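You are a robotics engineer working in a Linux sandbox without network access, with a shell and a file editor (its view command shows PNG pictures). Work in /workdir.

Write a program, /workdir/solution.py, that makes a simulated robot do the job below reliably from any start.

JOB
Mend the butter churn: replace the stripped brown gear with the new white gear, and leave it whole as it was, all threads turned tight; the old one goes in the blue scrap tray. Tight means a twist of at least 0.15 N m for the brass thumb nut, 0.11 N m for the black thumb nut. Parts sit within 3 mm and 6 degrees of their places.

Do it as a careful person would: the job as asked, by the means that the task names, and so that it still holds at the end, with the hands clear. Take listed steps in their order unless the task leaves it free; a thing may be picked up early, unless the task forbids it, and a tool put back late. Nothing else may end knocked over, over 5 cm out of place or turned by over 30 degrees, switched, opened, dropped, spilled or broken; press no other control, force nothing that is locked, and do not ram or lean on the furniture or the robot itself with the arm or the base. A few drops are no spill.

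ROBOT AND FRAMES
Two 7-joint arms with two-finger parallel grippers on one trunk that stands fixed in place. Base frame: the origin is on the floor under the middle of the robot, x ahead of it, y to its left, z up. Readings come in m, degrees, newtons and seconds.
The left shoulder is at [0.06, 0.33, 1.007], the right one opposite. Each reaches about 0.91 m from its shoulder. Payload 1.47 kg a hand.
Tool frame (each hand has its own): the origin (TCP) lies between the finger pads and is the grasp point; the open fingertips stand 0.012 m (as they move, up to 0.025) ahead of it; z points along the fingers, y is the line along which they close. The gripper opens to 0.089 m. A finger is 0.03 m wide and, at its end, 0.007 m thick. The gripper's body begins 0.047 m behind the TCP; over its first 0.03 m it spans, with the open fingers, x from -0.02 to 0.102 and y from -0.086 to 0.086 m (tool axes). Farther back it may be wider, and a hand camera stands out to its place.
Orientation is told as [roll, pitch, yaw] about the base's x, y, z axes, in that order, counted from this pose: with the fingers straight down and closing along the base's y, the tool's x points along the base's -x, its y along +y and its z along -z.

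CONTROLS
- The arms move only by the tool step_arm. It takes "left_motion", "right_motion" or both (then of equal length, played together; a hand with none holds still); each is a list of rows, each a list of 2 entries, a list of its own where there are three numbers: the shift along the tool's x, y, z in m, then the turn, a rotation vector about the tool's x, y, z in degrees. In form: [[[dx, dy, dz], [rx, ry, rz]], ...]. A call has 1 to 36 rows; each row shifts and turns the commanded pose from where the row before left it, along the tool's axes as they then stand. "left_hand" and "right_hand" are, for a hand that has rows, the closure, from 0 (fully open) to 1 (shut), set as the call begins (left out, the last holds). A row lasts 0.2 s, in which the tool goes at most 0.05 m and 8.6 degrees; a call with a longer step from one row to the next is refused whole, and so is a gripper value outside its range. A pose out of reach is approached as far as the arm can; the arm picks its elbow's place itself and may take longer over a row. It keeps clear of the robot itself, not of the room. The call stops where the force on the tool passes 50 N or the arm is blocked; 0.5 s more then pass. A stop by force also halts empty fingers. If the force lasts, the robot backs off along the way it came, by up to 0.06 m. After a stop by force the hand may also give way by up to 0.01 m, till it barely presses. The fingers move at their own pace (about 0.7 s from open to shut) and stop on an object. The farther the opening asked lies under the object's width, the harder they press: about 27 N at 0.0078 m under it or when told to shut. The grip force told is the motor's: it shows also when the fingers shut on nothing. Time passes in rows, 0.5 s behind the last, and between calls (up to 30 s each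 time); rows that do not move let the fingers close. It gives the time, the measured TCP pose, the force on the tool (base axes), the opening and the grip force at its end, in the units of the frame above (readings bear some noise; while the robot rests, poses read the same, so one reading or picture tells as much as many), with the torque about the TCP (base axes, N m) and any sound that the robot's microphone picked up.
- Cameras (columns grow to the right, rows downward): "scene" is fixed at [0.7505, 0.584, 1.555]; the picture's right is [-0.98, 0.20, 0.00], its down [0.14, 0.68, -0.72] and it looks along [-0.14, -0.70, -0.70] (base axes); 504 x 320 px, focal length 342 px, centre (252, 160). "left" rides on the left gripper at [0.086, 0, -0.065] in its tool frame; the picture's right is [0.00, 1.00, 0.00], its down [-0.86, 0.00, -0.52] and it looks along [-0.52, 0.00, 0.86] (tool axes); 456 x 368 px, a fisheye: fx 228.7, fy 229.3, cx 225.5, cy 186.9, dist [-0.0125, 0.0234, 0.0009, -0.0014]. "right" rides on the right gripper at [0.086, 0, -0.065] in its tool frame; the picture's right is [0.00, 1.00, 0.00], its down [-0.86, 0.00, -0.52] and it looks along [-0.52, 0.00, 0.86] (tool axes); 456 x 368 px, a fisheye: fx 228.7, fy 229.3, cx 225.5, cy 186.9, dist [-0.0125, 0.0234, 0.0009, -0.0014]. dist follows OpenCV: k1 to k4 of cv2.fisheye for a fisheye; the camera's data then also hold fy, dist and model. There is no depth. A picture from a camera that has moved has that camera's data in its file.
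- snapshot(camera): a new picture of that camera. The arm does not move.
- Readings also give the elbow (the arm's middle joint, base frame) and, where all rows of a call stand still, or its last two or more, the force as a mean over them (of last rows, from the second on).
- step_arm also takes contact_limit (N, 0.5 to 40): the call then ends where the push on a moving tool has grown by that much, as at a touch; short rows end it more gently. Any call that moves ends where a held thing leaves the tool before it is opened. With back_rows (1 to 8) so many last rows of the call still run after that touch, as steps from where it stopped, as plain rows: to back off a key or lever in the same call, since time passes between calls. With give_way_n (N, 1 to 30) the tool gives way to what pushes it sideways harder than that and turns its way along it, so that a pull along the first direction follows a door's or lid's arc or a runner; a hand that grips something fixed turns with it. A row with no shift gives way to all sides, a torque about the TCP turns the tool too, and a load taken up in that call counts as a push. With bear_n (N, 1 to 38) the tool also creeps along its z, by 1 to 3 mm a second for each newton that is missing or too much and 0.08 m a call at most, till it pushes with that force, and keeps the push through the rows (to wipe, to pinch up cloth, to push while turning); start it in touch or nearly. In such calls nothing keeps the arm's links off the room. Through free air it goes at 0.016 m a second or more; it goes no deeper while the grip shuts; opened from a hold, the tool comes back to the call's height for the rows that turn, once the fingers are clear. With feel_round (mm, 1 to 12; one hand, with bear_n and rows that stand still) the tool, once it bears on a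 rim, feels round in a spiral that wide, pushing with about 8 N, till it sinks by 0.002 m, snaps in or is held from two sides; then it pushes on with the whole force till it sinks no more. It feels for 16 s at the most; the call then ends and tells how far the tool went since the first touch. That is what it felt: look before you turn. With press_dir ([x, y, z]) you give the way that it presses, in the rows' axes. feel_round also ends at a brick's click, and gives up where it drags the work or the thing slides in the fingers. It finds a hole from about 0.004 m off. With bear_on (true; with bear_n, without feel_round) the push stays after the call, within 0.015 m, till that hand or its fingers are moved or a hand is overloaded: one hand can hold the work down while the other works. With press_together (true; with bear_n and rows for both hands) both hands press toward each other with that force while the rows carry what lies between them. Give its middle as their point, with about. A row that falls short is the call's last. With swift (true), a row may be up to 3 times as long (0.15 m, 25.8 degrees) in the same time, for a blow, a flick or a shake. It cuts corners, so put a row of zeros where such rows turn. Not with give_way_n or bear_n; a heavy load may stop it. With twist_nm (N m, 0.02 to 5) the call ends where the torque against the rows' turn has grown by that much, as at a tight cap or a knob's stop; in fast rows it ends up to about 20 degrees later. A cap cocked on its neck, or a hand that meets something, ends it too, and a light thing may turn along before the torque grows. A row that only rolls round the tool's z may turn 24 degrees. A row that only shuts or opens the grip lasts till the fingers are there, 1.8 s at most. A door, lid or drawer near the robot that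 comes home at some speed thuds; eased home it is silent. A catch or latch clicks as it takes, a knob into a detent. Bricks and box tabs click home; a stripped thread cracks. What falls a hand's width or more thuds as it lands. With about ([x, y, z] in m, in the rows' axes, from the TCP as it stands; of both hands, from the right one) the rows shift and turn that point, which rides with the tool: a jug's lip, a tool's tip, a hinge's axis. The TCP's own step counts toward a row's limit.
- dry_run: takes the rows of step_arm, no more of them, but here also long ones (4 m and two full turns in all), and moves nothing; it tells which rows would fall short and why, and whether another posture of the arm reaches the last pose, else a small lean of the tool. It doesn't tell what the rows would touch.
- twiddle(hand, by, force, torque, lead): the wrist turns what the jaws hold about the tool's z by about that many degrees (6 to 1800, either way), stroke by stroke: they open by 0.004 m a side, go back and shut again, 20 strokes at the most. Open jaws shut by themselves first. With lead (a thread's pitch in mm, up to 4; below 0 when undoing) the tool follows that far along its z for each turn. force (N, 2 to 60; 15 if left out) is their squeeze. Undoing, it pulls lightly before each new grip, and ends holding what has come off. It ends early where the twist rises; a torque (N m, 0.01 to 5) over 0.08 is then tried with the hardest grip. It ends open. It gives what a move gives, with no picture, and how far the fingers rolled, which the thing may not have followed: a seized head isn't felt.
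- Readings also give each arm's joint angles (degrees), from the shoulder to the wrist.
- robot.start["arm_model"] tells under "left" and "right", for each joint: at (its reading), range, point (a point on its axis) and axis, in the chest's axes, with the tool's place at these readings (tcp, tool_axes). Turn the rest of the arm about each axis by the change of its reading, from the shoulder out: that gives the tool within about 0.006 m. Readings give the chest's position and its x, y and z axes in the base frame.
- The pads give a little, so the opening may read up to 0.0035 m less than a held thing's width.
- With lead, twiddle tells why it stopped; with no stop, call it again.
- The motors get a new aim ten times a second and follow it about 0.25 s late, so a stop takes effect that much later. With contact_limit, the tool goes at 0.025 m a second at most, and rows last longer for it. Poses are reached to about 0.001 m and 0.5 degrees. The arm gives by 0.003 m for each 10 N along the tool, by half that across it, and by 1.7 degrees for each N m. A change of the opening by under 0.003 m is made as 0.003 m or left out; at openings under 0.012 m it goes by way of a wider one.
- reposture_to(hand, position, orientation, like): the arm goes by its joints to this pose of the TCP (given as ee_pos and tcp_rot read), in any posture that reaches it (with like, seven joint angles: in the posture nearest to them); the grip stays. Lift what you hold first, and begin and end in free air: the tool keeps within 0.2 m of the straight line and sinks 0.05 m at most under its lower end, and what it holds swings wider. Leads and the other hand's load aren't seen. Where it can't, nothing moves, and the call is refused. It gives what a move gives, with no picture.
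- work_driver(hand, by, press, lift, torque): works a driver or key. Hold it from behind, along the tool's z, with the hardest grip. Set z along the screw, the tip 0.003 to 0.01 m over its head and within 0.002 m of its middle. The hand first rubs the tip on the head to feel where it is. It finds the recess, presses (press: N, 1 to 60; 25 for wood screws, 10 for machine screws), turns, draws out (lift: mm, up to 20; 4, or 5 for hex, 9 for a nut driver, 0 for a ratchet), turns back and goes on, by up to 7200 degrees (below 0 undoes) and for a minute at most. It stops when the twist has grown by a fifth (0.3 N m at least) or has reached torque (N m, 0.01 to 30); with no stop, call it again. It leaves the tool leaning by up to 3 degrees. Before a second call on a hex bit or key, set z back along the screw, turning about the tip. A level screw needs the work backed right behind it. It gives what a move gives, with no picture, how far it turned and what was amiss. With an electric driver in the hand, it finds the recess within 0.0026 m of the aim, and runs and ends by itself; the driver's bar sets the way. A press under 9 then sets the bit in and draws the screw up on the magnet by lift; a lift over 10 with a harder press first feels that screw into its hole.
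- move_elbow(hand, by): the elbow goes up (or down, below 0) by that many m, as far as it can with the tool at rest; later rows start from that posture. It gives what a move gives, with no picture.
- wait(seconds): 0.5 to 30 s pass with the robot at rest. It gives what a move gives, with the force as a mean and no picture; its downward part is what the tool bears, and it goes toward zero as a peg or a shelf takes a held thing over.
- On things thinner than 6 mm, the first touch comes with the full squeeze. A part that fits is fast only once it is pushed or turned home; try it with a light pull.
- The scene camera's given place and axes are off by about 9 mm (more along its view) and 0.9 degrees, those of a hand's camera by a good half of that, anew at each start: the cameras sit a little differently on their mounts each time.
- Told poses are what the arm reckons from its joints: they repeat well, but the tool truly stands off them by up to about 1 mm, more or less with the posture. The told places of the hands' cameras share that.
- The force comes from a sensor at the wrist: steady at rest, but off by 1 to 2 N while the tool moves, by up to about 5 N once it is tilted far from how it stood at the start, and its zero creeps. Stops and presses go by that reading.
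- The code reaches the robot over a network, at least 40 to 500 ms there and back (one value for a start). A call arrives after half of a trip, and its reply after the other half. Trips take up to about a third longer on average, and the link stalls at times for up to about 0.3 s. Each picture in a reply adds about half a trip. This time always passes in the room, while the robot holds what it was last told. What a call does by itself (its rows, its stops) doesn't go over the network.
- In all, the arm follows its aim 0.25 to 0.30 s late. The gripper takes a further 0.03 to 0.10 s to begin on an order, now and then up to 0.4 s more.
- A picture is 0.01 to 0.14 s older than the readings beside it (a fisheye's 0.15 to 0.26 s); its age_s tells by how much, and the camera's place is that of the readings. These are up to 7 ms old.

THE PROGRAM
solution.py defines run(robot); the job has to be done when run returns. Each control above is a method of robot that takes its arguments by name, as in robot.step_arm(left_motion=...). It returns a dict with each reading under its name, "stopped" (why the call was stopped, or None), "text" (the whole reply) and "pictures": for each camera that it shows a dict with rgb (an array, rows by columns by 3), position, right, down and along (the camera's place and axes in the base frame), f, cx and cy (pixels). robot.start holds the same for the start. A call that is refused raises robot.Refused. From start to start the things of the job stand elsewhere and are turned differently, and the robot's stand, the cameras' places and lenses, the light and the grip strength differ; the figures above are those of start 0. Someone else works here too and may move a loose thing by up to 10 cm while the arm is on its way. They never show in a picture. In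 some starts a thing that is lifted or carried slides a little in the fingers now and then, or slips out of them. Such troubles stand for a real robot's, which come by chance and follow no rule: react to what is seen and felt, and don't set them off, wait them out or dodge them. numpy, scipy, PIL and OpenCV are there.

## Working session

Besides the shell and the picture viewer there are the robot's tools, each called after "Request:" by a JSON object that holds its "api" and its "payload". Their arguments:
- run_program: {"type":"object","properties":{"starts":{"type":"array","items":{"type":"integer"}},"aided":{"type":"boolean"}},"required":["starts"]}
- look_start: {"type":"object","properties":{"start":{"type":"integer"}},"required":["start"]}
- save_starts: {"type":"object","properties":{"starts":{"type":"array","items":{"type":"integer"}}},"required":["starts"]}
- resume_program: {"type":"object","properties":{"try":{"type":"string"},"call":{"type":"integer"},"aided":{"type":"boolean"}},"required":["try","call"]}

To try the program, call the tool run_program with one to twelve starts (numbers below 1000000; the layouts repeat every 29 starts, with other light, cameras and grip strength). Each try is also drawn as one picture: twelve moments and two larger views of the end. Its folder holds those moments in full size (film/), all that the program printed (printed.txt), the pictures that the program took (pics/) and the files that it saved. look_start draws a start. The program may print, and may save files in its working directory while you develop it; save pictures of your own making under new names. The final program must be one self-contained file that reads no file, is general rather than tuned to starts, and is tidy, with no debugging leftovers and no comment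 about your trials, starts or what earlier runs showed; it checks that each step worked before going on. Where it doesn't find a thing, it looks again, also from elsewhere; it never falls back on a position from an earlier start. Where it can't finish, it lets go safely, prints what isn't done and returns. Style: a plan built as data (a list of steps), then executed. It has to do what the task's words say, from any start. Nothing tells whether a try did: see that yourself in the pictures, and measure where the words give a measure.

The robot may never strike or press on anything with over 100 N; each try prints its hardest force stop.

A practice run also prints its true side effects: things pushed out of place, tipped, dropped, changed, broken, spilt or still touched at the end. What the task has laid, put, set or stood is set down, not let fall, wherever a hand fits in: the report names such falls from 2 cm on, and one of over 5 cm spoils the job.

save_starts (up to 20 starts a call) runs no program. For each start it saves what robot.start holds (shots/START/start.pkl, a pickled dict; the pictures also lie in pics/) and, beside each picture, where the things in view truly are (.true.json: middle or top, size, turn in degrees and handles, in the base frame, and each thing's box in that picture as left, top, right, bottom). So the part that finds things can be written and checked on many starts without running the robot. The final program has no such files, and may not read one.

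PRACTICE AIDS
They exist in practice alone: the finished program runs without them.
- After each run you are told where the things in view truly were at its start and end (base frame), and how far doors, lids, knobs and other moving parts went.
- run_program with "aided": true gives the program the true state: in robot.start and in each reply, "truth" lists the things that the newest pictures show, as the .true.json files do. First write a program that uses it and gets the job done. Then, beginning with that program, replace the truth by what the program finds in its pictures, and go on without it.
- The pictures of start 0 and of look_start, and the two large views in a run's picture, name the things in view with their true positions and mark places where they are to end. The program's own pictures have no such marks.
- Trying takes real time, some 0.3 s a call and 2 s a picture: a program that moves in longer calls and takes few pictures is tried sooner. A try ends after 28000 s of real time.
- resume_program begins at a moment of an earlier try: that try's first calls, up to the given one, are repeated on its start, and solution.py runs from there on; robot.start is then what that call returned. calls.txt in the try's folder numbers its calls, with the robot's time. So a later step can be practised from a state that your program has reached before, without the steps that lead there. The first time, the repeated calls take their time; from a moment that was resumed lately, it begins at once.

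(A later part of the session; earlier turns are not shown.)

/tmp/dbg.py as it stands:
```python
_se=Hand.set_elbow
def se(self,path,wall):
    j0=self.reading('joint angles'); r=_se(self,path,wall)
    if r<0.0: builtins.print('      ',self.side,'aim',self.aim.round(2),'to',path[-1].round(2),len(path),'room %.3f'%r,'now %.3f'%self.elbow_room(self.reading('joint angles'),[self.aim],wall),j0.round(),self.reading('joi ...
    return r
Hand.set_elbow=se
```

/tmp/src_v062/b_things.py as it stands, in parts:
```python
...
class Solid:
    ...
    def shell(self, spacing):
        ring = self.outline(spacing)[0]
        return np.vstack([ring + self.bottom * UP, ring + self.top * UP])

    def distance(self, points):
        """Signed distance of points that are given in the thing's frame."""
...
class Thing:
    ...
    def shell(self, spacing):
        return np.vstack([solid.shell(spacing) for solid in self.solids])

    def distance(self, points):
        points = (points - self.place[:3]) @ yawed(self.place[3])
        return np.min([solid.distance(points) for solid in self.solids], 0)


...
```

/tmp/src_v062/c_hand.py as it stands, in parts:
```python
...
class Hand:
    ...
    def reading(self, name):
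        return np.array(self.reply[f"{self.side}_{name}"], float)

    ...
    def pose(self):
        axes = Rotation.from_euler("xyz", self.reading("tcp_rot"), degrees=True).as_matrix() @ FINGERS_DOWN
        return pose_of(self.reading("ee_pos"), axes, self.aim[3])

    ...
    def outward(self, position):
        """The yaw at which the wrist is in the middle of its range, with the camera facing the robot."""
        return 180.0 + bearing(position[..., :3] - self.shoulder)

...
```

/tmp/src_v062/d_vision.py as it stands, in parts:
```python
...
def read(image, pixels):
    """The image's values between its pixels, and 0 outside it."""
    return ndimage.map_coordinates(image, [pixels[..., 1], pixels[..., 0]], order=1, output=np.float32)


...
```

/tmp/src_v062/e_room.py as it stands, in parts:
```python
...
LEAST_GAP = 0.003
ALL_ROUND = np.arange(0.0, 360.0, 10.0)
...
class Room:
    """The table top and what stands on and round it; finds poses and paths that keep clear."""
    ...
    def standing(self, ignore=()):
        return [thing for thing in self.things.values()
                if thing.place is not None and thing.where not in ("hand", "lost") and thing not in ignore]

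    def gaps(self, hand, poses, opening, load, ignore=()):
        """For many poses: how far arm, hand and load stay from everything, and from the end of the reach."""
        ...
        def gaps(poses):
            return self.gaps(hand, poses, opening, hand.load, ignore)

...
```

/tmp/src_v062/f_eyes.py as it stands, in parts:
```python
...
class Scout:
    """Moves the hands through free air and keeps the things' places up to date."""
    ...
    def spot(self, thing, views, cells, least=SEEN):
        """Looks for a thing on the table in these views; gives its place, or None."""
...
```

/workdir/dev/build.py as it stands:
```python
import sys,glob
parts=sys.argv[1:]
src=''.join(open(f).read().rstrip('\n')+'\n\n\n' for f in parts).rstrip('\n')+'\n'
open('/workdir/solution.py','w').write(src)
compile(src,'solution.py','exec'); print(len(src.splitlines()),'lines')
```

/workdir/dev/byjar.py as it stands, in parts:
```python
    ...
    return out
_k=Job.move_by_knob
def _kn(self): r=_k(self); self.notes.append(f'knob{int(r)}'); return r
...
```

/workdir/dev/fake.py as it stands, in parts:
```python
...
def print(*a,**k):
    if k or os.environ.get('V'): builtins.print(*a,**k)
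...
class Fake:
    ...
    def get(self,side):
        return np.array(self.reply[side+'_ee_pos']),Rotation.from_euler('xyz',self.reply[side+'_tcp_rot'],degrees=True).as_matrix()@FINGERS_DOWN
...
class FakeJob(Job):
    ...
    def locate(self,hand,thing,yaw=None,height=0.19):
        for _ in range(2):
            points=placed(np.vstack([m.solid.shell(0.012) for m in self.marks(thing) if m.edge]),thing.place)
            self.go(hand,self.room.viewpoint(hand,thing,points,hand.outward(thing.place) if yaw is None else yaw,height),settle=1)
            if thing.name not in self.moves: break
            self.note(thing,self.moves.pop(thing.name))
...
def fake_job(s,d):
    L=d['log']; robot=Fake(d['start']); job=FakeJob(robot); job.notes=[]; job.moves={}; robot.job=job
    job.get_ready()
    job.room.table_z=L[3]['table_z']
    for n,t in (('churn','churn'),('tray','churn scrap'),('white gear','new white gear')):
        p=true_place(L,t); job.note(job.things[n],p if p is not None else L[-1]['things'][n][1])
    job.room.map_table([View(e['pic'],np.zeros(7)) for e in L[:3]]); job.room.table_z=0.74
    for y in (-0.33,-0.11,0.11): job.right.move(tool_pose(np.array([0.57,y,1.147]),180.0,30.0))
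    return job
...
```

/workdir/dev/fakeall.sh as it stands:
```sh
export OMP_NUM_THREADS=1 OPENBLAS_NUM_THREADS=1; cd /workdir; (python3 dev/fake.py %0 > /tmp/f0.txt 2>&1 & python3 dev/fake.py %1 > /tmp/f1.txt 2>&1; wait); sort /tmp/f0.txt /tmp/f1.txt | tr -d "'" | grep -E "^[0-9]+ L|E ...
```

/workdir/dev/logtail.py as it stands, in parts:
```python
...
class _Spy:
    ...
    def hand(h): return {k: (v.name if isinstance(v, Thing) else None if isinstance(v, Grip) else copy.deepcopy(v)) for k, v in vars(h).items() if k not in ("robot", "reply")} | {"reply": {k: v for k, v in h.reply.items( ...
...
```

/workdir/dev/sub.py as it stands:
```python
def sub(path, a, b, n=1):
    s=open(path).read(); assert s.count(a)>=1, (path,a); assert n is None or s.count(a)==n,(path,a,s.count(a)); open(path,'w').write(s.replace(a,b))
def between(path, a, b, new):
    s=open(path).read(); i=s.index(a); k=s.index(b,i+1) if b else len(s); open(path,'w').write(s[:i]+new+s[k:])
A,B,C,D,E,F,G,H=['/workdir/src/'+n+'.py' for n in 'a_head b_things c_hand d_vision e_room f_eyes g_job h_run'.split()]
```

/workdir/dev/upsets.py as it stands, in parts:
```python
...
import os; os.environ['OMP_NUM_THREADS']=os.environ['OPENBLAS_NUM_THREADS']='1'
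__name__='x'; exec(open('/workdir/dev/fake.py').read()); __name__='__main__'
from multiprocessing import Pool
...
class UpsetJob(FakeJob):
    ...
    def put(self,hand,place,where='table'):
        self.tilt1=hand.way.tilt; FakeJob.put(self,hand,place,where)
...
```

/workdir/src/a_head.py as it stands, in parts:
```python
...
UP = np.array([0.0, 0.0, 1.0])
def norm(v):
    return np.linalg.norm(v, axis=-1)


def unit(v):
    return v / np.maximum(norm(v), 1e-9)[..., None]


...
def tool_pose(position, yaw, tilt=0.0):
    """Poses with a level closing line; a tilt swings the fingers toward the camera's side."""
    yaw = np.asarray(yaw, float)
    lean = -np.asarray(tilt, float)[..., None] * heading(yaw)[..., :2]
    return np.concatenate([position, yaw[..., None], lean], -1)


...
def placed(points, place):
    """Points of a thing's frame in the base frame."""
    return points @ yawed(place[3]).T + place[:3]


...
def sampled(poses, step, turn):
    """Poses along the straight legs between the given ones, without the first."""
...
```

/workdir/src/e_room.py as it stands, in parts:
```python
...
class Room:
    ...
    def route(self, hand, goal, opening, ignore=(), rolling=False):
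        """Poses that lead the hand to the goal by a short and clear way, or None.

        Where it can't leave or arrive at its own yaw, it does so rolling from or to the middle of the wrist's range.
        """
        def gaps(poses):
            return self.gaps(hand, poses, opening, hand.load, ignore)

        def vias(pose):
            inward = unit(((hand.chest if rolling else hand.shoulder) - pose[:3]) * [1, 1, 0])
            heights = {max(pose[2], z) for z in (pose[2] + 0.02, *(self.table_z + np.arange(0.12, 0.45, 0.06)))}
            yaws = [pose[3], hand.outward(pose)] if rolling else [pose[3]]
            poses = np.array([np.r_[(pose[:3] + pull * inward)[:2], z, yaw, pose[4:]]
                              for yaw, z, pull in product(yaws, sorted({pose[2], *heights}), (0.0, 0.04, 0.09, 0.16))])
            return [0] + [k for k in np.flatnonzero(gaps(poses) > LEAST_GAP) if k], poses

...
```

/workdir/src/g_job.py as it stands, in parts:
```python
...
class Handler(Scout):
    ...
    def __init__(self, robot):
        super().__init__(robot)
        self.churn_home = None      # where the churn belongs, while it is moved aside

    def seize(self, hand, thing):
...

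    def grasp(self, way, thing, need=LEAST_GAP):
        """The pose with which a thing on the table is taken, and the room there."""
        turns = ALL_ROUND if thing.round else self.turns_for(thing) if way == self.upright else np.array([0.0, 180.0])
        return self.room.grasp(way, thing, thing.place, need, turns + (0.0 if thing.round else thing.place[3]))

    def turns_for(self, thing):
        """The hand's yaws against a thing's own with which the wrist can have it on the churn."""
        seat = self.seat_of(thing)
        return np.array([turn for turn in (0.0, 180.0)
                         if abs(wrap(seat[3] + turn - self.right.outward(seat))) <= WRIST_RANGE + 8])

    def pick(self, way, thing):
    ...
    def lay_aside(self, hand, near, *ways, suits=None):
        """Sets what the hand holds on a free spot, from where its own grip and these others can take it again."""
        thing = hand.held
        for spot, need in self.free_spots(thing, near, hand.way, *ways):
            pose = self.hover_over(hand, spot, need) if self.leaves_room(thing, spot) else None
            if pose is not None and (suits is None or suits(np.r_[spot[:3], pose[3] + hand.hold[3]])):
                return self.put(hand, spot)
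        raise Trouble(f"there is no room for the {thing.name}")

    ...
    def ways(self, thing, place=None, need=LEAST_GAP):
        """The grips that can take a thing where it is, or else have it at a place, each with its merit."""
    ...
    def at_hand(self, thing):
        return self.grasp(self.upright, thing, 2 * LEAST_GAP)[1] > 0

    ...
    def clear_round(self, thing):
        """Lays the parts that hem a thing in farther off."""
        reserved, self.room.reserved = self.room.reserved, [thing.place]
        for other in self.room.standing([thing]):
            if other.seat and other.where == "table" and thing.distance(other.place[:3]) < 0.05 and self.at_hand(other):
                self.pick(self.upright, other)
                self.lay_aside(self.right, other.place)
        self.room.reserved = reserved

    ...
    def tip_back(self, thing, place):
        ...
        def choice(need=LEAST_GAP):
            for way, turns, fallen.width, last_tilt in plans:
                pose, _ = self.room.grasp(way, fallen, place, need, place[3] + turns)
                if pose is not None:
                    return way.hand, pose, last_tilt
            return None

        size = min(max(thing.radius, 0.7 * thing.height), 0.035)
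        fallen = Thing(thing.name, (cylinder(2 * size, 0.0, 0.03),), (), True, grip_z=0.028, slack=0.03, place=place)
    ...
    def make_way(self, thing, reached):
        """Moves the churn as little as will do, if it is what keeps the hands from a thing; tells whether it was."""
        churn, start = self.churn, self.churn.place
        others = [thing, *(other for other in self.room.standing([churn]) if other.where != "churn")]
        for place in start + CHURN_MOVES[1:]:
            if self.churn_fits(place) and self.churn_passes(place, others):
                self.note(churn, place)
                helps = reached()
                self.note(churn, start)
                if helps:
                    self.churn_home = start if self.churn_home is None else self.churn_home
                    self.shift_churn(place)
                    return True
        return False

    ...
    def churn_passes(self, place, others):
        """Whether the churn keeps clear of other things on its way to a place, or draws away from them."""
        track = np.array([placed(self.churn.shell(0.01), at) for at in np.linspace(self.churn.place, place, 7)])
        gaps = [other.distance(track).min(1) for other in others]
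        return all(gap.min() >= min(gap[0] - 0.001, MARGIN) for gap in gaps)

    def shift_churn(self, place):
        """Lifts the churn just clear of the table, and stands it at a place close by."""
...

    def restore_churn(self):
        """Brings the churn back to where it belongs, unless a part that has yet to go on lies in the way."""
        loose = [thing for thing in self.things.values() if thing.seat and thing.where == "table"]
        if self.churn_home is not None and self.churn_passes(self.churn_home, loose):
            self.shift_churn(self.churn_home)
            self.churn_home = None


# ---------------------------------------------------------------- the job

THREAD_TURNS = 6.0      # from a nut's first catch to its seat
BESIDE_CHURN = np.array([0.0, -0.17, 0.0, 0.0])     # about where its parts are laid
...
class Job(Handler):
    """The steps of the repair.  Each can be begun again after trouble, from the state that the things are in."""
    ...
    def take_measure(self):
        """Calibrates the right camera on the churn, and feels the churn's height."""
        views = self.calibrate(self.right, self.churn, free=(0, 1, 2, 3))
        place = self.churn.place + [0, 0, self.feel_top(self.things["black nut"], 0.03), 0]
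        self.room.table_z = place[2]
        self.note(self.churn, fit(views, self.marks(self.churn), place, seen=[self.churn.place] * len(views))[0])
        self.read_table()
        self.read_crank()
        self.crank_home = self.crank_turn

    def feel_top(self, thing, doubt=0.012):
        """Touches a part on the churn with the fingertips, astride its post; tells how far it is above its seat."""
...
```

```bash
cd /workdir && python3 - <<'EOF'
exec(open('dev/sub.py').read())
sub(G,'''        self.churn_home = None      # where the churn belongs, while it is moved aside
''','''        self.churn_home = None
''')
sub(G,'''                    self.churn_home = start if self.churn_home is None else self.churn_home
''','')
between(G,'    def restore_churn(self):','\n\n# ---------------------------------------------------------------- the job','''    def restore_churn(self):
        """Brings the churn back if it was moved or has crept, unless a part that has yet to go on lies in the way."""
        self.locate(self.right, self.churn)
        off = self.churn.place - self.churn_home
        loose = [thing for thing in self.things.values() if thing.seat and thing.where == "table"]
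        if (norm(off[:2]) > 0.025 or abs(off[3]) > 15) and self.churn_passes(self.churn_home, loose):
            self.shift_churn(self.churn_home)
''')
sub(G,'''        self.crank_home = self.crank_turn

    def feel_top''','''        self.churn_home, self.crank_home = self.churn.place.copy(), self.crank_turn

    def feel_top''')
sub('dev/fake.py',"    for y in (-0.33,-0.11,0.11): job.right.move","    job.churn_home=job.churn.place.copy()\n    for y in (-0.33,-0.11,0.11): job.right.move")
EOF
grep -n "churn_home" src/*.py dev/*.py | cut -c1-170; sed -n '/def restore_churn/,/^THREAD/p' src/g_job.py
W=1 python3 dev/byjar.py 2 cover 30/1 31/0 38/1 44/1 46/0 47/0 55/0 58/0 2>&1 | cut -c1-330 | awk '!s[$0]++'; python3 dev/mont.py /tmp/m.png 0.8 3 /tmp/ups/*.png
```

```text
src/g_job.py:18:        self.churn_home = None
src/g_job.py:322:        off = self.churn.place - self.churn_home
src/g_job.py:324:        if (norm(off[:2]) > 0.025 or abs(off[3]) > 15) and self.churn_passes(self.churn_home, loose):
src/g_job.py:325:            self.shift_churn(self.churn_home)
src/g_job.py:354:        self.churn_home, self.crank_home = self.churn.place.copy(), self.crank_turn
dev/byjar.py:18:            if not err and j.churn_home is not None: err=steps(j,[('restore',Job.restore_churn)])
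dev/fake.py:70:    job.churn_home=job.churn.place.copy()
dev/shifttail.py:3:    if job.churn_home is None: job.churn_home = job.churn.place
dev/shifttail.py:4:    place = job.churn_home + move
dev/shifttail.py:7:    print("! at", job.churn.place - job.churn_home)
dev/upsets.py:82:                if not err and j.churn_home is not None:
    def restore_churn(self):
        """Brings the churn back if it was moved or has crept, unless a part that has yet to go on lies in the way."""
        self.locate(self.right, self.churn)
        off = self.churn.place - self.churn_home
        loose = [thing for thing in self.things.values() if thing.seat and thing.where == "table"]
        if (norm(off[:2]) > 0.025 or abs(off[3]) > 15) and self.churn_passes(self.churn_home, loose):
            self.shift_churn(self.churn_home)


# ---------------------------------------------------------------- the job

THREAD_TURNS = 6.0      # from a nut's first catch to its seat
     the cover can't be brought where it has to go install>bring_near>relay 
     the left hand has no clear way install>locate>locate ('elbow', array([  0.39,  -0.28,   1.13, 180.02,  -0.  ,  -0.02]), array([  0.67,  -0.24,   1.03, 284.  ,   0.  ,   0.  ]), array([0.05  , 0.0438]))
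     the right hand can't get at the cover install>pick>pick 
cover 8 of 8
30/1 [  0.752  -0.091 180.623] gap 0.025 churn [ 0.7 -0.2] [] fit the cover: the cover cant be brought where it has to go 11s
31/0 [  0.829  -0.299 242.183] gap 0.005 churn [ 0.72 -0.35] [] fit the cover: the cover cant be brought where it has to go 8s
38/1 [ 0.691 -0.133  0.762] gap 0.007 churn [ 0.72 -0.28] [churn[ 0.04 -0.05  0.  ], cover:r45/17, cover:r16/27, cover:r16/27, cover:r16/27] fit the cover: the right hand cant get at the cover 6s
44/1 [  0.574  -0.037 225.716] gap 0.022 churn [ 0.65 -0.17] [cover:l45/12] fit the cover: the left hand has no clear way 8s
46/0 [ 0.826 -0.14  98.125] gap 0.021 churn [ 0.72 -0.2 ] [] fit the cover: the cover cant be brought where it has to go 8s
47/0 [  0.699  -0.348 167.465] gap 0.015 churn [ 0.7  -0.23] [] fit the cover: the cover cant be brought where it has to go 12s
55/0 [ 0.8  -0.34 78.61] gap 0.011 churn [ 0.72 -0.25] [] fit the cover: the cover cant be brought where it has to go 9s
58/0 [  0.641  -0.114 188.855] gap 0.005 churn [ 0.62 -0.22] [] fit the cover: the cover cant be brought where it has to go 10s
```

View /tmp/m.png

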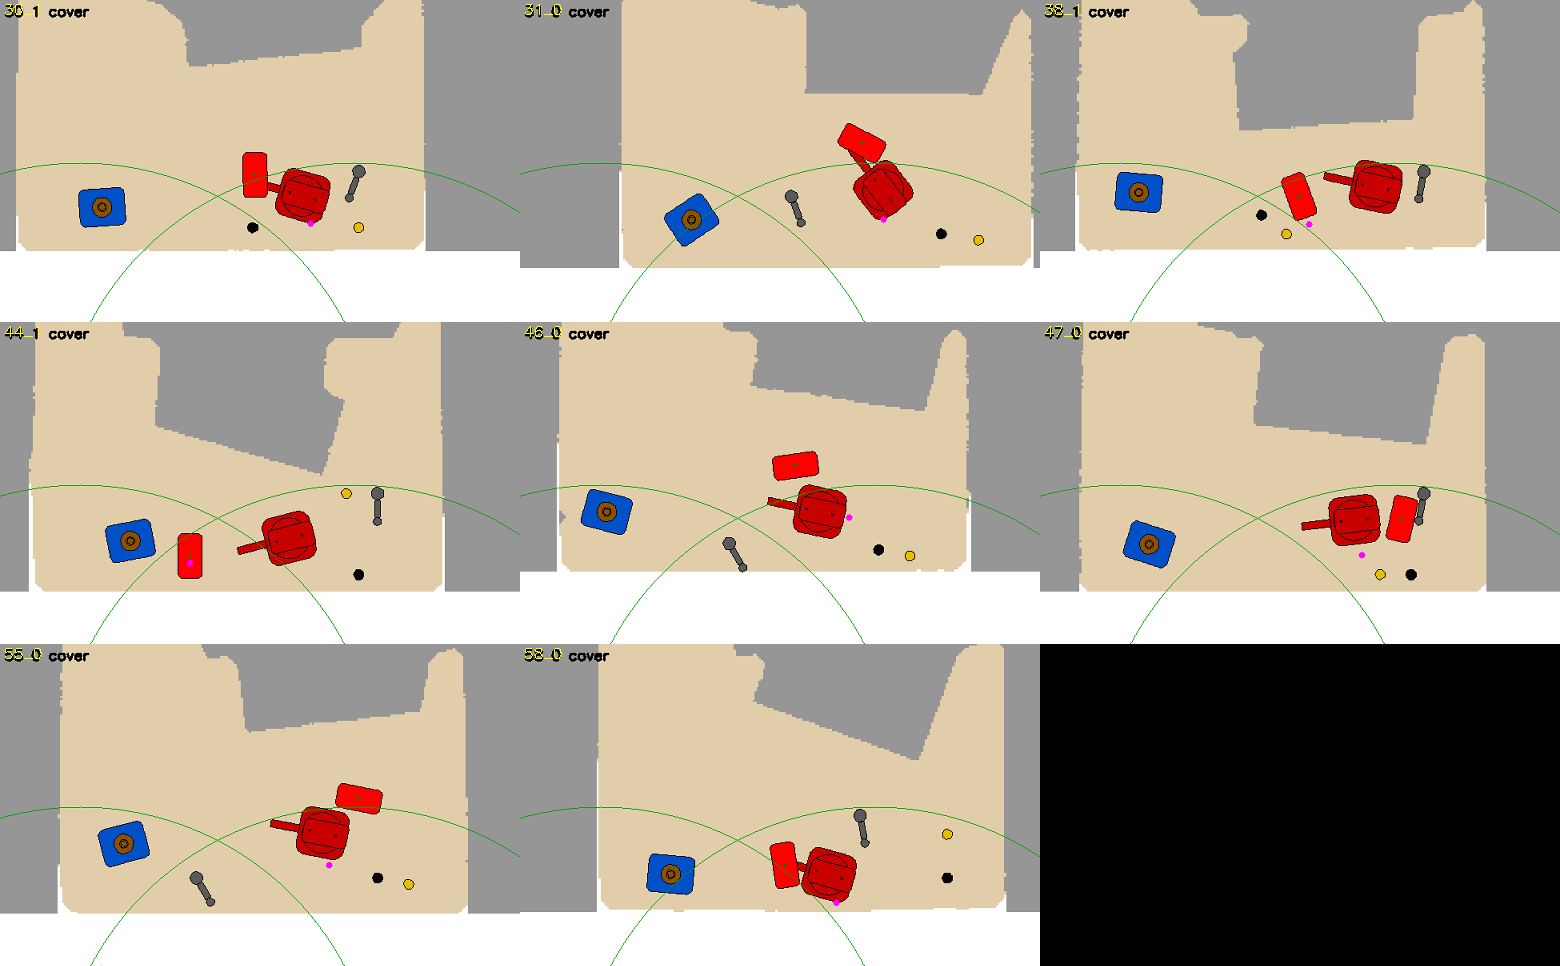

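```bash
cd /workdir && cat > /tmp/dbg2.py <<'EOF'
_tr=Scout.travel
def _travel(self,hand,path,**o):
    j=hand.reading('joint angles'); a=hand.aim.copy(); r=_tr(self,hand,path,**o)
    if not r: builtins.print('travel fails',hand.side,j.round(0),a.round(2),np.array(path[-1]).round(2),len(path))
    return r
Scout.travel=_travel
_ro=Room.route
def _route(self,hand,goal,opening,ignore=(),rolling=False):
    r=_ro(self,hand,goal,opening,ignore,rolling)
    if r is None and not rolling and sys._getframe(1).f_code.co_name=='go': builtins.print('no route',hand.side,hand.aim.round(3),goal.round(3),opening,self.gaps(hand,np.array([hand.aim,goal]),opening,hand.load,ignore))
    return r
Room.route=_route
_cr=Job.clear_round
def _clear(self,thing):
    builtins.print('clear_round',[(o.name,round(float(thing.distance(o.place[:3])),3),round(float(thing.distance(placed(o.shell(0.01),o.place)).min()),3),self.at_hand(o),len(self.ways(o))) for o in self.room.standing([thing]) if o.seat and o.where=='table']); _cr(self,thing)
Job.clear_round=_clear
EOF
sed -i 's|^_k=Job.move_by_knob|exec(open("/tmp/dbg2.py").read()) if os.environ.get("D") else None\n_k=Job.move_by_knob|' dev/byjar.py
D=1 python3 dev/byjar.py 2 cover 44/1 47/0 2>&1 | cut -c1-330 | awk '!s[$0]++'; D=1 python3 dev/byjar.py 2 "brass nut" 31/1 2>&1 | cut -c1-330 | awk '!s[$0]++'; cp /tmp/dbg2.py /tmp/dbg.py; D=1 python3 dev/upsets.py fall 1 37/8/0 43/13/0 49/5/0 49/6/0 2>&1 | cut -c1-330 | awk '!s[$0]++'; sed -n '/def route/,/def viewpoint/p' src/e_room.py | tail -16
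```

```text
no route left [  0.592   0.065   0.785 180.02   44.992  -0.042] [  0.39    0.28    1.127 180.      0.     -0.   ] 0.084 [0.0226 0.05  ]
no route left [  0.592   0.065   0.8   180.02   44.992  -0.042] [  0.39    0.28    1.127 180.      0.     -0.   ] 0.084 [0.0358 0.05  ]
no route left [  0.592   0.065   0.815 180.02   44.992  -0.042] [  0.39    0.28    1.127 180.      0.     -0.   ] 0.084 [0.05 0.05]
no route left [  0.592   0.065   0.83  180.02   44.992  -0.042] [  0.39    0.28    1.127 180.      0.     -0.   ] 0.084 [0.05 0.05]
no route left [  0.592   0.065   0.845 180.02   44.992  -0.042] [  0.39    0.28    1.127 180.      0.     -0.   ] 0.084 [-3.    0.05]
clear_round [('crank', 0.023, 0.003, False, 5), ('brass nut', 0.088, 0.077, np.True_, 11), ('black nut', 0.078, 0.065, True, 8)]
cover 2 of 2
44/1 [  0.574  -0.037 225.716] gap 0.022 churn [ 0.65 -0.17] [cover:l45/12] fit the cover: the left hand has no clear way 8s
47/0 [  0.699  -0.348 167.465] gap 0.015 churn [ 0.7  -0.23] [] fit the cover: the cover cant be brought where it has to go 13s
no route right [  0.609  -0.234   0.791 220.005  34.443  28.971] [  0.664  -0.401   1.042 224.911   0.     -0.   ] 0.05 [0.0216 0.05  ]
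no route right [  0.609  -0.234   0.806 220.005  34.443  28.971] [  0.664  -0.401   1.042 224.911   0.     -0.   ] 0.05 [0.0242 0.05  ]
no route right [  0.609  -0.234   0.806 220.005  34.443  28.971] [  0.645  -0.378   1.042 224.911   0.     -0.   ] 0.05 [0.0242 0.05  ]
no route right [  0.609  -0.234   0.821 220.005  34.443  28.971] [  0.645  -0.378   1.042 224.911   0.     -0.   ] 0.05 [0.0242 0.05  ]
no route right [  0.609  -0.234   0.821 220.005  34.443  28.971] [  0.664  -0.401   1.082 224.911   0.     -0.   ] 0.05 [0.0242 0.05  ]
no route right [  0.609  -0.234   0.836 220.005  34.443  28.971] [  0.664  -0.401   1.082 224.911   0.     -0.   ] 0.05 [-3.    0.05]
no route right [  0.609  -0.234   0.836 220.005  34.443  28.971] [  0.685  -0.38    1.042 224.911   0.     -0.   ] 0.05 [-3.    0.05]
no route right [  0.609  -0.234   0.851 220.005  34.443  28.971] [  0.685  -0.38    1.042 224.911   0.     -0.   ] 0.05 [-3.    0.05]
brass nut 1 of 1
31/1 [ 0.662 -0.258 23.779] gap 0.012 churn [ 0.72 -0.35] [brass:r45/10] screw on the brass nut: the right hand has no clear way 11s
no route left [  0.69    0.095   0.791 129.981  38.593 -45.962] [  0.39    0.28    1.127 180.      0.     -0.   ] 0.04699999999999999 [0.0343 0.05  ]
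no route left [  0.69    0.095   0.806 129.981  38.593 -45.962] [  0.39    0.28    1.127 180.      0.     -0.   ] 0.04699999999999999 [0.0481 0.05  ]
no route left [  0.69    0.095   0.821 129.981  38.593 -45.962] [  0.39    0.28    1.127 180.      0.     -0.   ] 0.04699999999999999 [0.05 0.05]
no route left [  0.69    0.095   0.836 129.981  38.593 -45.962] [  0.39    0.28    1.127 180.      0.     -0.   ] 0.04699999999999999 [0.05 0.05]
no route left [  0.647  -0.018   0.792 169.96   59.109 -10.433] [  0.39    0.28    1.127 180.      0.     -0.   ] 0.04699999999999999 [0.029 0.05 ]
no route left [  0.647  -0.018   0.807 169.96   59.109 -10.433] [  0.39    0.28    1.127 180.      0.     -0.   ] 0.04699999999999999 [0.0413 0.05  ]
no route left [  0.647  -0.018   0.822 169.96   59.109 -10.433] [  0.39    0.28    1.127 180.      0.     -0.   ] 0.04699999999999999 [0.05 0.05]
no route left [  0.647  -0.018   0.837 169.96   59.109 -10.433] [  0.39    0.28    1.127 180.      0.     -0.   ] 0.04699999999999999 [0.05 0.05]
clear_round [('white gear', 0.32, 0.297, False, 15), ('crank', 0.211, 0.166, np.True_, 7), ('black nut', 0.131, 0.119, True, 10)]
brass nut 1 of 1
cover 1 of 1
crank 1 of 1
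white gear 1 of 1
37/8/0 fell to [ 0.721 -0.021] lying 209 churn [ 0.66 -0.13] [white:l8/30, tip16>16.0, tip8>8.0, tip0>60.0] fit the white gear: the left hand has no clear way 17s
43/13/0 fell to [ 0.677 -0.029] lying 92 churn [ 0.67 -0.19] [tip-15>60.0] fit the crank: the left hand has no clear way 15s
49/5/0 fell to [ 0.619 -0.152] flat churn [ 0.69 -0.13] [] later: the brass nut cant be brought where it has to go 13s
49/6/0 fell to [0.629 0.027] flat churn [ 0.69 -0.13] [cover:r45/19, cover:r16/30, cover:r16/30] later: the right hand cant get at the cover 4s
                risky = np.any(gap < np.minimum(need, LEAST_GAP))
                by_edge = ramp(self.read(self.inland, poses), 0.12, 0.0).mean() * length(a, b) * bool(hand.held)
                known[key] = np.inf if risky else 40 * np.max(need - gap, initial=0) + 3 * by_edge
            return known[key]

        start, known, best = hand.aim, {}, (np.inf, None)
        ends = gaps(np.array([start, goal]))
        (firsts, leaving), (seconds, arriving) = vias(start), vias(goal)
        paths = [[start, leaving[i], arriving[k], goal] for i, k in product(firsts, seconds)]
        for cost, path in sorted(((sum(map(length, p, p[1:])), p) for p in paths), key=lambda pair: pair[0]):
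            for a, b in [path[:2], path[2:], path[1:3]]:
                cost += penalty(a, b) if cost < best[0] else 0.0
            best = min(best, (cost, path[1:]), key=lambda pair: pair[0])
        return best[1] if best[1] or rolling else self.route(hand, goal, opening, ignore, rolling=True)

    def viewpoint(self, hand, thing, points, yaw, height):
```

```bash
cd /workdir && python3 - <<'EOF'
exec(open('dev/sub.py').read())
sub(E,'''            yaws = [pose[3], hand.outward(pose)] if rolling else [pose[3]]
            poses = np.array([np.r_[(pose[:3] + pull * inward)[:2], z, yaw, pose[4:]]
                              for yaw, z, pull in product(yaws, sorted({pose[2], *heights}), (0.0, 0.04, 0.09, 0.16))])
''','''            shares = () if not rolling else (1.0, 0.3) if norm(pose[4:]) > 20 else (1.0,)
            turns = [pose[3:]] + [np.r_[hand.outward(pose), share * pose[4:]] for share in shares]
            poses = np.array([np.r_[(pose[:3] + pull * inward)[:2], z, turn] for turn, z, pull
                              in product(turns, sorted({pose[2], *heights}), (0.0, 0.04, 0.09, 0.16))])
''')
sub(E,'''        Where it can't leave or arrive at its own yaw, it does so rolling from or to the middle of the wrist's range.
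''','''        Where it can't leave or arrive as it is turned, it does so rolling from or to the middle of the wrist's range,
        and with less of a lean.
''')
sub(G,'''    def grasp(self, way, thing, need=LEAST_GAP):
        """The pose with which a thing on the table is taken, and the room there."""
        turns = ALL_ROUND if thing.round else self.turns_for(thing) if way == self.upright else np.array([0.0, 180.0])
        return self.room.grasp(way, thing, thing.place, need, turns + (0.0 if thing.round else thing.place[3]))
''','''    def grasp(self, way, thing, need=LEAST_GAP, place=None):
        """The pose with which a thing on the table is taken, where it is or at another place, and the room there."""
        place = thing.place if place is None else place
        turns = ALL_ROUND if thing.round else self.turns_for(thing) if way == self.upright else np.array([0.0, 180.0])
        return self.room.grasp(way, thing, place, need, turns + (0.0 if thing.round else place[3]))
''')
sub(G,'''            if pose is not None and (suits is None or suits(np.r_[spot[:3], pose[3] + hand.hold[3]])):
                return self.put(hand, spot)
''','''            if pose is not None:
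                place = np.r_[spot[:3], pose[3] + hand.hold[3]]
                if all(self.grasp(way, thing, need, place)[1] for way in ways) and (suits is None or suits(place)):
                    return self.put(hand, spot)
''')
sub(G,'''            if other.seat and other.where == "table" and thing.distance(other.place[:3]) < 0.05 and self.at_hand(other):
                self.pick(self.upright, other)
                self.lay_aside(self.right, other.place)
''','''            close = thing.distance(placed(other.shell(0.01), other.place)).min() < 0.04
            ways = self.ways(other) if close and other.seat and other.where == "table" else {}
            if ways:
                way = max(ways, key=ways.get)
                self.pick(way, other)
                self.lay_aside(way.hand, other.place)
''')
EOF
awk 'length>120' src/*.py
D=1 python3 dev/byjar.py 2 cover 38/1 44/1 47/0 2>&1 | cut -c1-330 | awk '!s[$0]++'; D=1 python3 dev/byjar.py 2 "brass nut" 31/1 2>&1 | cut -c1-330 | awk '!s[$0]++';  D=1 python3 dev/upsets.py fall 1 37/8/0 43/13/0 49/5/0 49/6/0 2>&1 | cut -c1-330 | awk '!s[$0]++'
```

```text
multiprocessing.pool.RemoteTraceback: 
"""
Traceback (most recent call last):
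  File "/workdir/dev/byjar.py", line 6, in one2
    s,d=a; job=fake_job(s,d); job.__class__=UpsetJob; job.calibrate(job.right,job.churn); out=[]
                                                      ~~~~~~~~~~~~~^^^^^^^^^^^^^^^^^^^^^
  File "<string>", line 46, in calibrate
  File "<string>", line 19, in locate
  File "<string>", line 42, in locate
  File "<string>", line 34, in go
  File "<string>", line 912, in go
  File "<string>", line 9, in _route
  [Previous line repeated 977 more times]
RecursionError: maximum recursion depth exceeded

The above exception was the direct cause of the following exception:
  File "/workdir/dev/byjar.py", line 28, in <module>
    with Pool(2) as P: R=sum(P.map(one2,[a for a in logs() if not CASES or any(c.startswith(a[0]+'/') for c in CASES)],1),[])
                             ~~~~~^^^^^^^^^^^^^^^^^^^^^^^^^^^^^^^^^^^^^^^^^^^^^^^^^^^^^^^^^^^^^^^^^^^^^^^^^^^^^^^^^^^^^^^
    return self._map_async(func, iterable, mapstar, chunksize).get()
           ~~~~~~~~~~~~~~~~~~~~~~~~~~~~~~~~~~~~~~~~~~~~~~~~~~~~~~~^^
    raise self._value
multiprocessing.pool.RemoteTraceback: 
"""
Traceback (most recent call last):
  File "/workdir/dev/byjar.py", line 6, in one2
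    s,d=a; job=fake_job(s,d); job.__class__=UpsetJob; job.calibrate(job.right,job.churn); out=[]
                                                      ~~~~~~~~~~~~~^^^^^^^^^^^^^^^^^^^^^
  File "<string>", line 46, in calibrate
  File "<string>", line 19, in locate
  File "<string>", line 42, in locate
  File "<string>", line 34, in go
  File "<string>", line 912, in go
  File "<string>", line 9, in _route
  [Previous line repeated 978 more times]
RecursionError: maximum recursion depth exceeded

The above exception was the direct cause of the following exception:
  File "/workdir/dev/byjar.py", line 28, in <module>
    with Pool(2) as P: R=sum(P.map(one2,[a for a in logs() if not CASES or any(c.startswith(a[0]+'/') for c in CASES)],1),[])
                             ~~~~~^^^^^^^^^^^^^^^^^^^^^^^^^^^^^^^^^^^^^^^^^^^^^^^^^^^^^^^^^^^^^^^^^^^^^^^^^^^^^^^^^^^^^^^
    return self._map_async(func, iterable, mapstar, chunksize).get()
           ~~~~~~~~~~~~~~~~~~~~~~~~~~~~~~~~~~~~~~~~~~~~~~~~~~~~~~~^^
    raise self._value
no route left [  0.69    0.095   0.791 129.981  38.593 -45.962] [  0.39    0.28    1.127 180.      0.     -0.   ] 0.04699999999999999 [0.0343 0.05  ]
no route left [  0.69    0.095   0.806 129.981  38.593 -45.962] [  0.39    0.28    1.127 180.      0.     -0.   ] 0.04699999999999999 [0.0481 0.05  ]
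no route left [  0.69    0.095   0.821 129.981  38.593 -45.962] [  0.39    0.28    1.127 180.      0.     -0.   ] 0.04699999999999999 [0.05 0.05]
no route left [  0.69    0.095   0.836 129.981  38.593 -45.962] [  0.39    0.28    1.127 180.      0.     -0.   ] 0.04699999999999999 [0.05 0.05]
clear_round [('white gear', 0.32, 0.297, False, 15), ('crank', 0.211, 0.166, np.True_, 7), ('black nut', 0.131, 0.119, True, 10)]
brass nut 1 of 1
cover 0 of 1
crank 0 of 1
white gear 1 of 1
37/8/0 fell to [ 0.721 -0.021] lying 209 churn [ 0.66 -0.13] [white:l8/30, tip16>16.0, tip8>8.0, tip0>60.0] fit the white gear: the left hand has no clear way 17s
43/13/0 fell to [ 0.677 -0.029] lying 92 churn [ 0.67 -0.19] [tip-15>60.0] None 4s
49/5/0 fell to [ 0.619 -0.152] flat churn [ 0.69 -0.13] [] later: the brass nut cant be brought where it has to go 13s
49/6/0 fell to [0.629 0.027] flat churn [ 0.69 -0.13] [cover:r45/19] None 4s
```

```bash
cd /workdir && sed -i '/dbg2.py/d' dev/byjar.py && cat >> /tmp/dbg.py <<'EOF'
_ro2=Room.route
def _route2(self,hand,goal,opening,ignore=(),rolling=False):
    r=_ro2(self,hand,goal,opening,ignore,rolling)
    if r is None and not rolling and sys._getframe(1).f_code.co_name=='go' and os.environ.get('X'):
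        a=hand.aim
        for yaw,share in ((a[3],1),(hand.outward(a),1),(hand.outward(a),0.3),(a[3],0.3),(a[3],0.0)):
            for dz,pull in ((0.05,0),(0.15,0),(0.15,0.09),(0.25,0.16)):
                b=np.r_[a[:3]+dz*UP+pull*unit((hand.chest-a[:3])*[1,1,0]),yaw,share*a[4:]]
                builtins.print(round(yaw),share,dz,pull,self.gaps(hand,sampled([a,b],0.02,8.0),opening,hand.load).round(3),self.gaps(hand,sampled([b,goal],0.02,8.0),opening,hand.load).min().round(3))
        os.environ.pop('X')
    return r
Room.route=_route2
EOF
D=1 python3 dev/byjar.py 2 cover 38/1 44/1 47/0 2>&1 | cut -c1-330 | awk '!s[$0]++'; D=1 python3 dev/byjar.py 2 "brass nut" 31/1 2>&1 | cut -c1-330 | awk '!s[$0]++';  X=1 D=1 python3 dev/upsets.py fall 1 37/8/0 2>&1 | cut -c1-250 | awk '!s[$0]++'
```

```text
clear_round [('crank', 0.023, 0.003, False, 5), ('brass nut', 0.088, 0.077, np.True_, 11), ('black nut', 0.078, 0.065, True, 8)]
cover 1 of 3
38/1 [ 0.691 -0.133  0.762] gap 0.007 churn [ 0.68 -0.23] [churn[ 0.04 -0.05  0.  ], cover:r45/17, churn[-0.04    0.0499  0.    ]] None 9s
44/1 [  0.574  -0.037 225.716] gap 0.022 churn [ 0.65 -0.17] [cover:l45/12] fit the cover: the left hand has no clear way 9s
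47/0 [  0.699  -0.348 167.465] gap 0.015 churn [ 0.7  -0.23] [crank:r16/5, churn[0.   0.05 0.  ], churn[-0.     -0.0499  0.    ]] None 12s
brass nut 0 of 1
31/1 [ 0.662 -0.258 23.779] gap 0.012 churn [ 0.72 -0.35] [brass:r45/10] None 14s
130 1 0.05 0 [0.05 0.05 0.05] -3.0
130 1 0.15 0 [ 0.05  0.05  0.05 -3.   -3.   -3.   -3.   -3.  ] -3.0
130 1 0.15 0.09 [0.047 0.05  0.05  0.05  0.05  0.05  0.05  0.05  0.05 ] -3.0
130 1 0.25 0.16 [ 0.047  0.05   0.05   0.05   0.05   0.05   0.05   0.05   0.05   0.05   0.05   0.05  -3.    -3.    -3.   ] 0.05
160 1 0.05 0 [0.048 0.05  0.05  0.05 ] -3.0
160 1 0.15 0 [ 0.05  0.05  0.05 -3.   -3.   -3.   -3.   -3.  ] -3.0
160 1 0.15 0.09 [0.05 0.05 0.05 0.05 0.05 0.05 0.05 0.05 0.05] -3.0
160 1 0.25 0.16 [ 0.049  0.05   0.05   0.05   0.05   0.05   0.05   0.05   0.05   0.05   0.05   0.05  -3.    -3.    -3.   ] 0.05
160 0.3 0.05 0 [ 0.047 -3.     0.05   0.05   0.05   0.05   0.05 ] 0.05
160 0.3 0.15 0 [ 0.05 -3.   -3.    0.05  0.05  0.05  0.05  0.05] 0.05
160 0.3 0.15 0.09 [ 0.05 -3.   -3.    0.05  0.05  0.05  0.05  0.05  0.05] 0.05
160 0.3 0.25 0.16 [ 0.05  0.05 -3.   -3.   -3.    0.05  0.05  0.05  0.05  0.05  0.05  0.05  0.05  0.05  0.05] 0.05
130 0.3 0.05 0 [-3.   -3.    0.05  0.05  0.05  0.05] 0.05
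130 0.3 0.15 0 [ 0.05 -3.   -3.    0.05  0.05  0.05  0.05  0.05] 0.05
130 0.3 0.15 0.09 [ 0.05 -3.   -3.    0.05  0.05  0.05  0.05  0.05  0.05] 0.05
130 0.3 0.25 0.16 [ 0.049  0.05  -3.    -3.    -3.     0.05   0.05   0.05   0.05   0.05   0.05   0.05   0.05   0.05   0.05 ] 0.05
130 0.0 0.05 0 [-3.   -3.    0.05  0.05  0.05  0.05  0.05  0.05] 0.05
130 0.0 0.15 0 [-3.   -3.    0.05  0.05  0.05  0.05  0.05  0.05] 0.05
130 0.0 0.15 0.09 [ 0.05 -3.    0.05  0.05  0.05  0.05  0.05  0.05  0.05] 0.05
130 0.0 0.25 0.16 [ 0.049 -3.    -3.    -3.     0.05   0.05   0.05   0.05   0.05   0.05   0.05   0.05   0.05   0.05   0.05 ] 0.05
white gear 1 of 1
37/8/0 fell to [ 0.721 -0.021] lying 209 churn [ 0.66 -0.13] [white:l8/30, tip16>16.0, tip8>8.0, tip0>60.0] fit the white gear: the left hand has no clear way 18s
```

```bash
cd /workdir && python3 - <<'EOF'
exec(open('dev/sub.py').read())
sub(E,'''            shares = () if not rolling else (1.0, 0.3) if norm(pose[4:]) > 20 else (1.0,)
            turns = [pose[3:]] + [np.r_[hand.outward(pose), share * pose[4:]] for share in shares]
''','''            middle, turns = hand.outward(pose), [pose[3:]]
            if rolling:
                turns.append(np.r_[middle, pose[4:]])
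            if rolling and norm(pose[4:]) > 20:
                turns += [tool_pose(pose[:3], middle, share * norm(pose[4:]))[3:] for share in (1.0, 0.3)]
''')
sub(E,'''        Where it can't leave or arrive as it is turned, it does so rolling from or to the middle of the wrist's range,
        and with less of a lean.
''','''        Where it can't leave or arrive as it is turned, it does so rolling from or to the middle of the wrist's range,
        where a leaning hand comes into the arm's plane.
''')
EOF
awk 'length>120' src/*.py
D=1 python3 dev/byjar.py 2 cover 44/1 2>&1 | cut -c1-330 | awk '!s[$0]++'; D=1 python3 dev/byjar.py 2 "brass nut" 31/1 2>&1 | cut -c1-330 | awk '!s[$0]++';  D=1 python3 dev/upsets.py fall 1 37/8/0 43/13/0 2>&1 | cut -c1-250 | awk '!s[$0]++'
```

```text
cover 0 of 1
44/1 [  0.574  -0.037 225.716] gap 0.022 churn [ 0.65 -0.17] [cover:l45/12] None 3s
brass nut 0 of 1
31/1 [ 0.662 -0.258 23.779] gap 0.012 churn [ 0.72 -0.35] [brass:r45/10] None 5s
crank 0 of 1
white gear 0 of 1
37/8/0 fell to [ 0.721 -0.021] lying 209 churn [ 0.66 -0.13] [white:l8/30, tip16>16.0, tip8>8.0, tip0>60.0, white:l0/30] None 8s
43/13/0 fell to [ 0.677 -0.029] lying 92 churn [ 0.67 -0.19] [tip-15>60.0] None 4s
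```

```bash
cd /workdir && cat > dev/creeptail.py <<'EOF'
# ---- development only: makes the last restore step act
def _creep(job):
    job.churn_home = job.churn_home + [0.0, -0.03, 0.0, 10.0]
PLAN = PLAN[:15] + [("creep", _creep)] + PLAN[15:]
EOF
python3 dev/build.py src/*.py dev/logtail.py dev/creeptail.py
( (bash dev/fakeall.sh > /tmp/fakeall.txt; python3 dev/upsets.py fall 2 > /tmp/falls.txt; cp -r /tmp/ups /tmp/ups_falls; python3 dev/upsets.py move 2 > /tmp/moves.txt; python3 dev/synth.py 0 4 > /tmp/synth.txt; echo done > /tmp/regress.done) > /tmp/regress.err 2>&1 & ); head -12 dev/synth.py
```

```text
1911 lines
# planner test on made-up layouts.  usage: synth.py FROM TO | synth.py - SEED...
import os; os.environ['OMP_NUM_THREADS']=os.environ['OPENBLAS_NUM_THREADS']='1'
__name__='x'; exec(open('/workdir/dev/fake.py').read()); __name__='__main__'
from multiprocessing import Pool
cv2.setNumThreads(1)
L=list(logs())
def layout(job,rng,seed):
    r=job.room; R,Lf=job.right.shoulder[:2],job.left.shoulder[:2]; U=rng.uniform; rd=lambda f,p: r.read(f,p[None])[0]
    while True:
        c=np.array([U(.6,.73),U(-.36,-.05),.74,U(-145,-45)]); g=np.array([U(.58,.9),U(-.43,.16),.74,0]); t=np.array([U(.6,.83),U(.07,.41),.74,U(0,180)])
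        job.note(job.churn,c)
        if (norm(point_of(c,POST_X)[:2]-R)<.667 and rd(r.inland,c)>.085 and rd(r.open,c)>.155 and c[1]-r.wall>.24
```

Request:
{"api": "run_program", "payload": {"starts": [1039,348,349], "aided": true}}

```text
start 1039: the program ran to its end; ended at 1322 s after 501 calls; force stops 0; side effects: none; picture: runs/064_start1039/film.png
truly, at the start (base frame, m): butter churn middle [0.675, -0.023, 0.855], turned -110.0 degrees; new white gear middle [0.848, 0.102, 0.77], turned 49.0 degrees; gear cover middle [0.662, -0.06, 0.917], turned -110.0 degrees; churn crank middle [0.643, -0.113, 0.963], turned -110.0 degrees; brass thumb nut middle [0.675, -0.024, 0.929], turned -110.0 degrees; black thumb nut middle [0.653, -0.083, 0.969], turned -110.0 degrees; stripped brown gear middle [0.653, -0.083, 0.93], turned -110.0 degrees; churn scrap top [0.662, 0.238, 0.744], turned -57.0 degrees
truly, at the end (base frame, m): butter churn middle [0.673, -0.044, 0.855], turned -105.0 degrees; new white gear middle [0.657, -0.107, 0.93], turned 75.0 degrees; gear cover middle [0.663, -0.082, 0.917], turned -105.0 degrees; churn crank middle [0.649, -0.137, 0.963], turned -105.0 degrees; brass thumb nut middle [0.672, -0.046, 0.929], turned -19.0 degrees; black thumb nut middle [0.657, -0.107, 0.969], turned 146.0 degrees; stripped brown gear middle [0.662, 0.239, 0.774], turned -116.0 degrees; churn scrap top [0.662, 0.238, 0.744], turned -57.0 degrees
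Trouble at 'fit the cover': the cover has slipped out of the right hand
Trouble at 'fit the cover': the right hand has missed the cover
Trouble at 'screw on the black nut': the black nut doesn't catch its thread
The churn is mended.

start 348: the program ran to its end; ended at 950 s after 410 calls; force stops 0; side effects: none; picture: runs/064_start348/film.png
truly, at the start (base frame, m): butter churn middle [0.626, -0.189, 0.855], turned -106.0 degrees; new white gear middle [0.843, 0.022, 0.77], turned 73.0 degrees; gear cover middle [0.615, -0.227, 0.917], turned -106.0 degrees; churn crank middle [0.6, -0.281, 0.963], turned -106.0 degrees; brass thumb nut middle [0.626, -0.19, 0.929], turned -106.0 degrees; black thumb nut middle [0.609, -0.251, 0.969], turned -106.0 degrees; stripped brown gear middle [0.609, -0.251, 0.93], turned -106.0 degrees; churn scrap top [0.619, 0.16, 0.744], turned -95.0 degrees
truly, at the end (base frame, m): butter churn middle [0.627, -0.188, 0.855], turned -107.0 degrees; new white gear middle [0.608, -0.249, 0.93], turned -17.0 degrees; gear cover middle [0.616, -0.225, 0.917], turned -107.0 degrees; churn crank middle [0.679, -0.444, 0.753], turned 164.0 degrees; brass thumb nut middle [0.627, -0.189, 0.929], turned -166.0 degrees; black thumb nut middle [0.745, -0.367, 0.748], turned 102.0 degrees; stripped brown gear middle [0.619, 0.16, 0.774], turned -73.0 degrees; churn scrap top [0.619, 0.16, 0.744], turned -95.0 degrees
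Trouble at 'fit the cover': the cover has slipped out of the right hand
Trouble at 'fit the crank': the crank has slipped out of the right hand
Trouble at 'fit the crank': the crank has slipped out of the right hand
Trouble at 'fit the crank': something is in the way of the fingers at the crank
Trouble at 'fit the crank': something is in the way of the fingers at the crank
Trouble at 'fit the crank': something is in the way of the fingers at the crank
Trouble at 'fit the crank': something is in the way of the fingers at the crank
Not done: fit the crank; screw on the black nut; creep; stand the churn where it stood; point the crank as it was; take the hands away

start 349: the program ran to its end; ended at 1189 s after 426 calls; force stops 0; side effects: none; picture: runs/064_start349/film.png
truly, at the start (base frame, m): butter churn middle [0.71, -0.173, 0.855], turned -106.0 degrees; new white gear middle [0.797, 0.103, 0.77], turned -151.0 degrees; gear cover middle [0.7, -0.211, 0.917], turned -106.0 degrees; churn crank middle [0.684, -0.266, 0.963], turned -106.0 degrees; brass thumb nut middle [0.71, -0.175, 0.929], turned -106.0 degrees; black thumb nut middle [0.693, -0.235, 0.969], turned -106.0 degrees; stripped brown gear middle [0.693, -0.235, 0.93], turned -106.0 degrees; churn scrap top [0.674, 0.277, 0.744], turned -86.0 degrees
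truly, at the end (base frame, m): butter churn middle [0.704, -0.203, 0.855], turned -96.0 degrees; new white gear middle [0.698, -0.267, 0.93], turned 172.0 degrees; gear cover middle [0.7, -0.243, 0.917], turned -96.0 degrees; churn crank middle [0.694, -0.298, 0.963], turned -98.0 degrees; brass thumb nut middle [0.704, -0.204, 0.929], turned 174.0 degrees; black thumb nut middle [0.697, -0.267, 0.969], turned 4.0 degrees; stripped brown gear middle [0.675, 0.276, 0.774], turned -54.0 degrees; churn scrap top [0.674, 0.277, 0.744], turned -86.0 degrees
The churn is mended.
```

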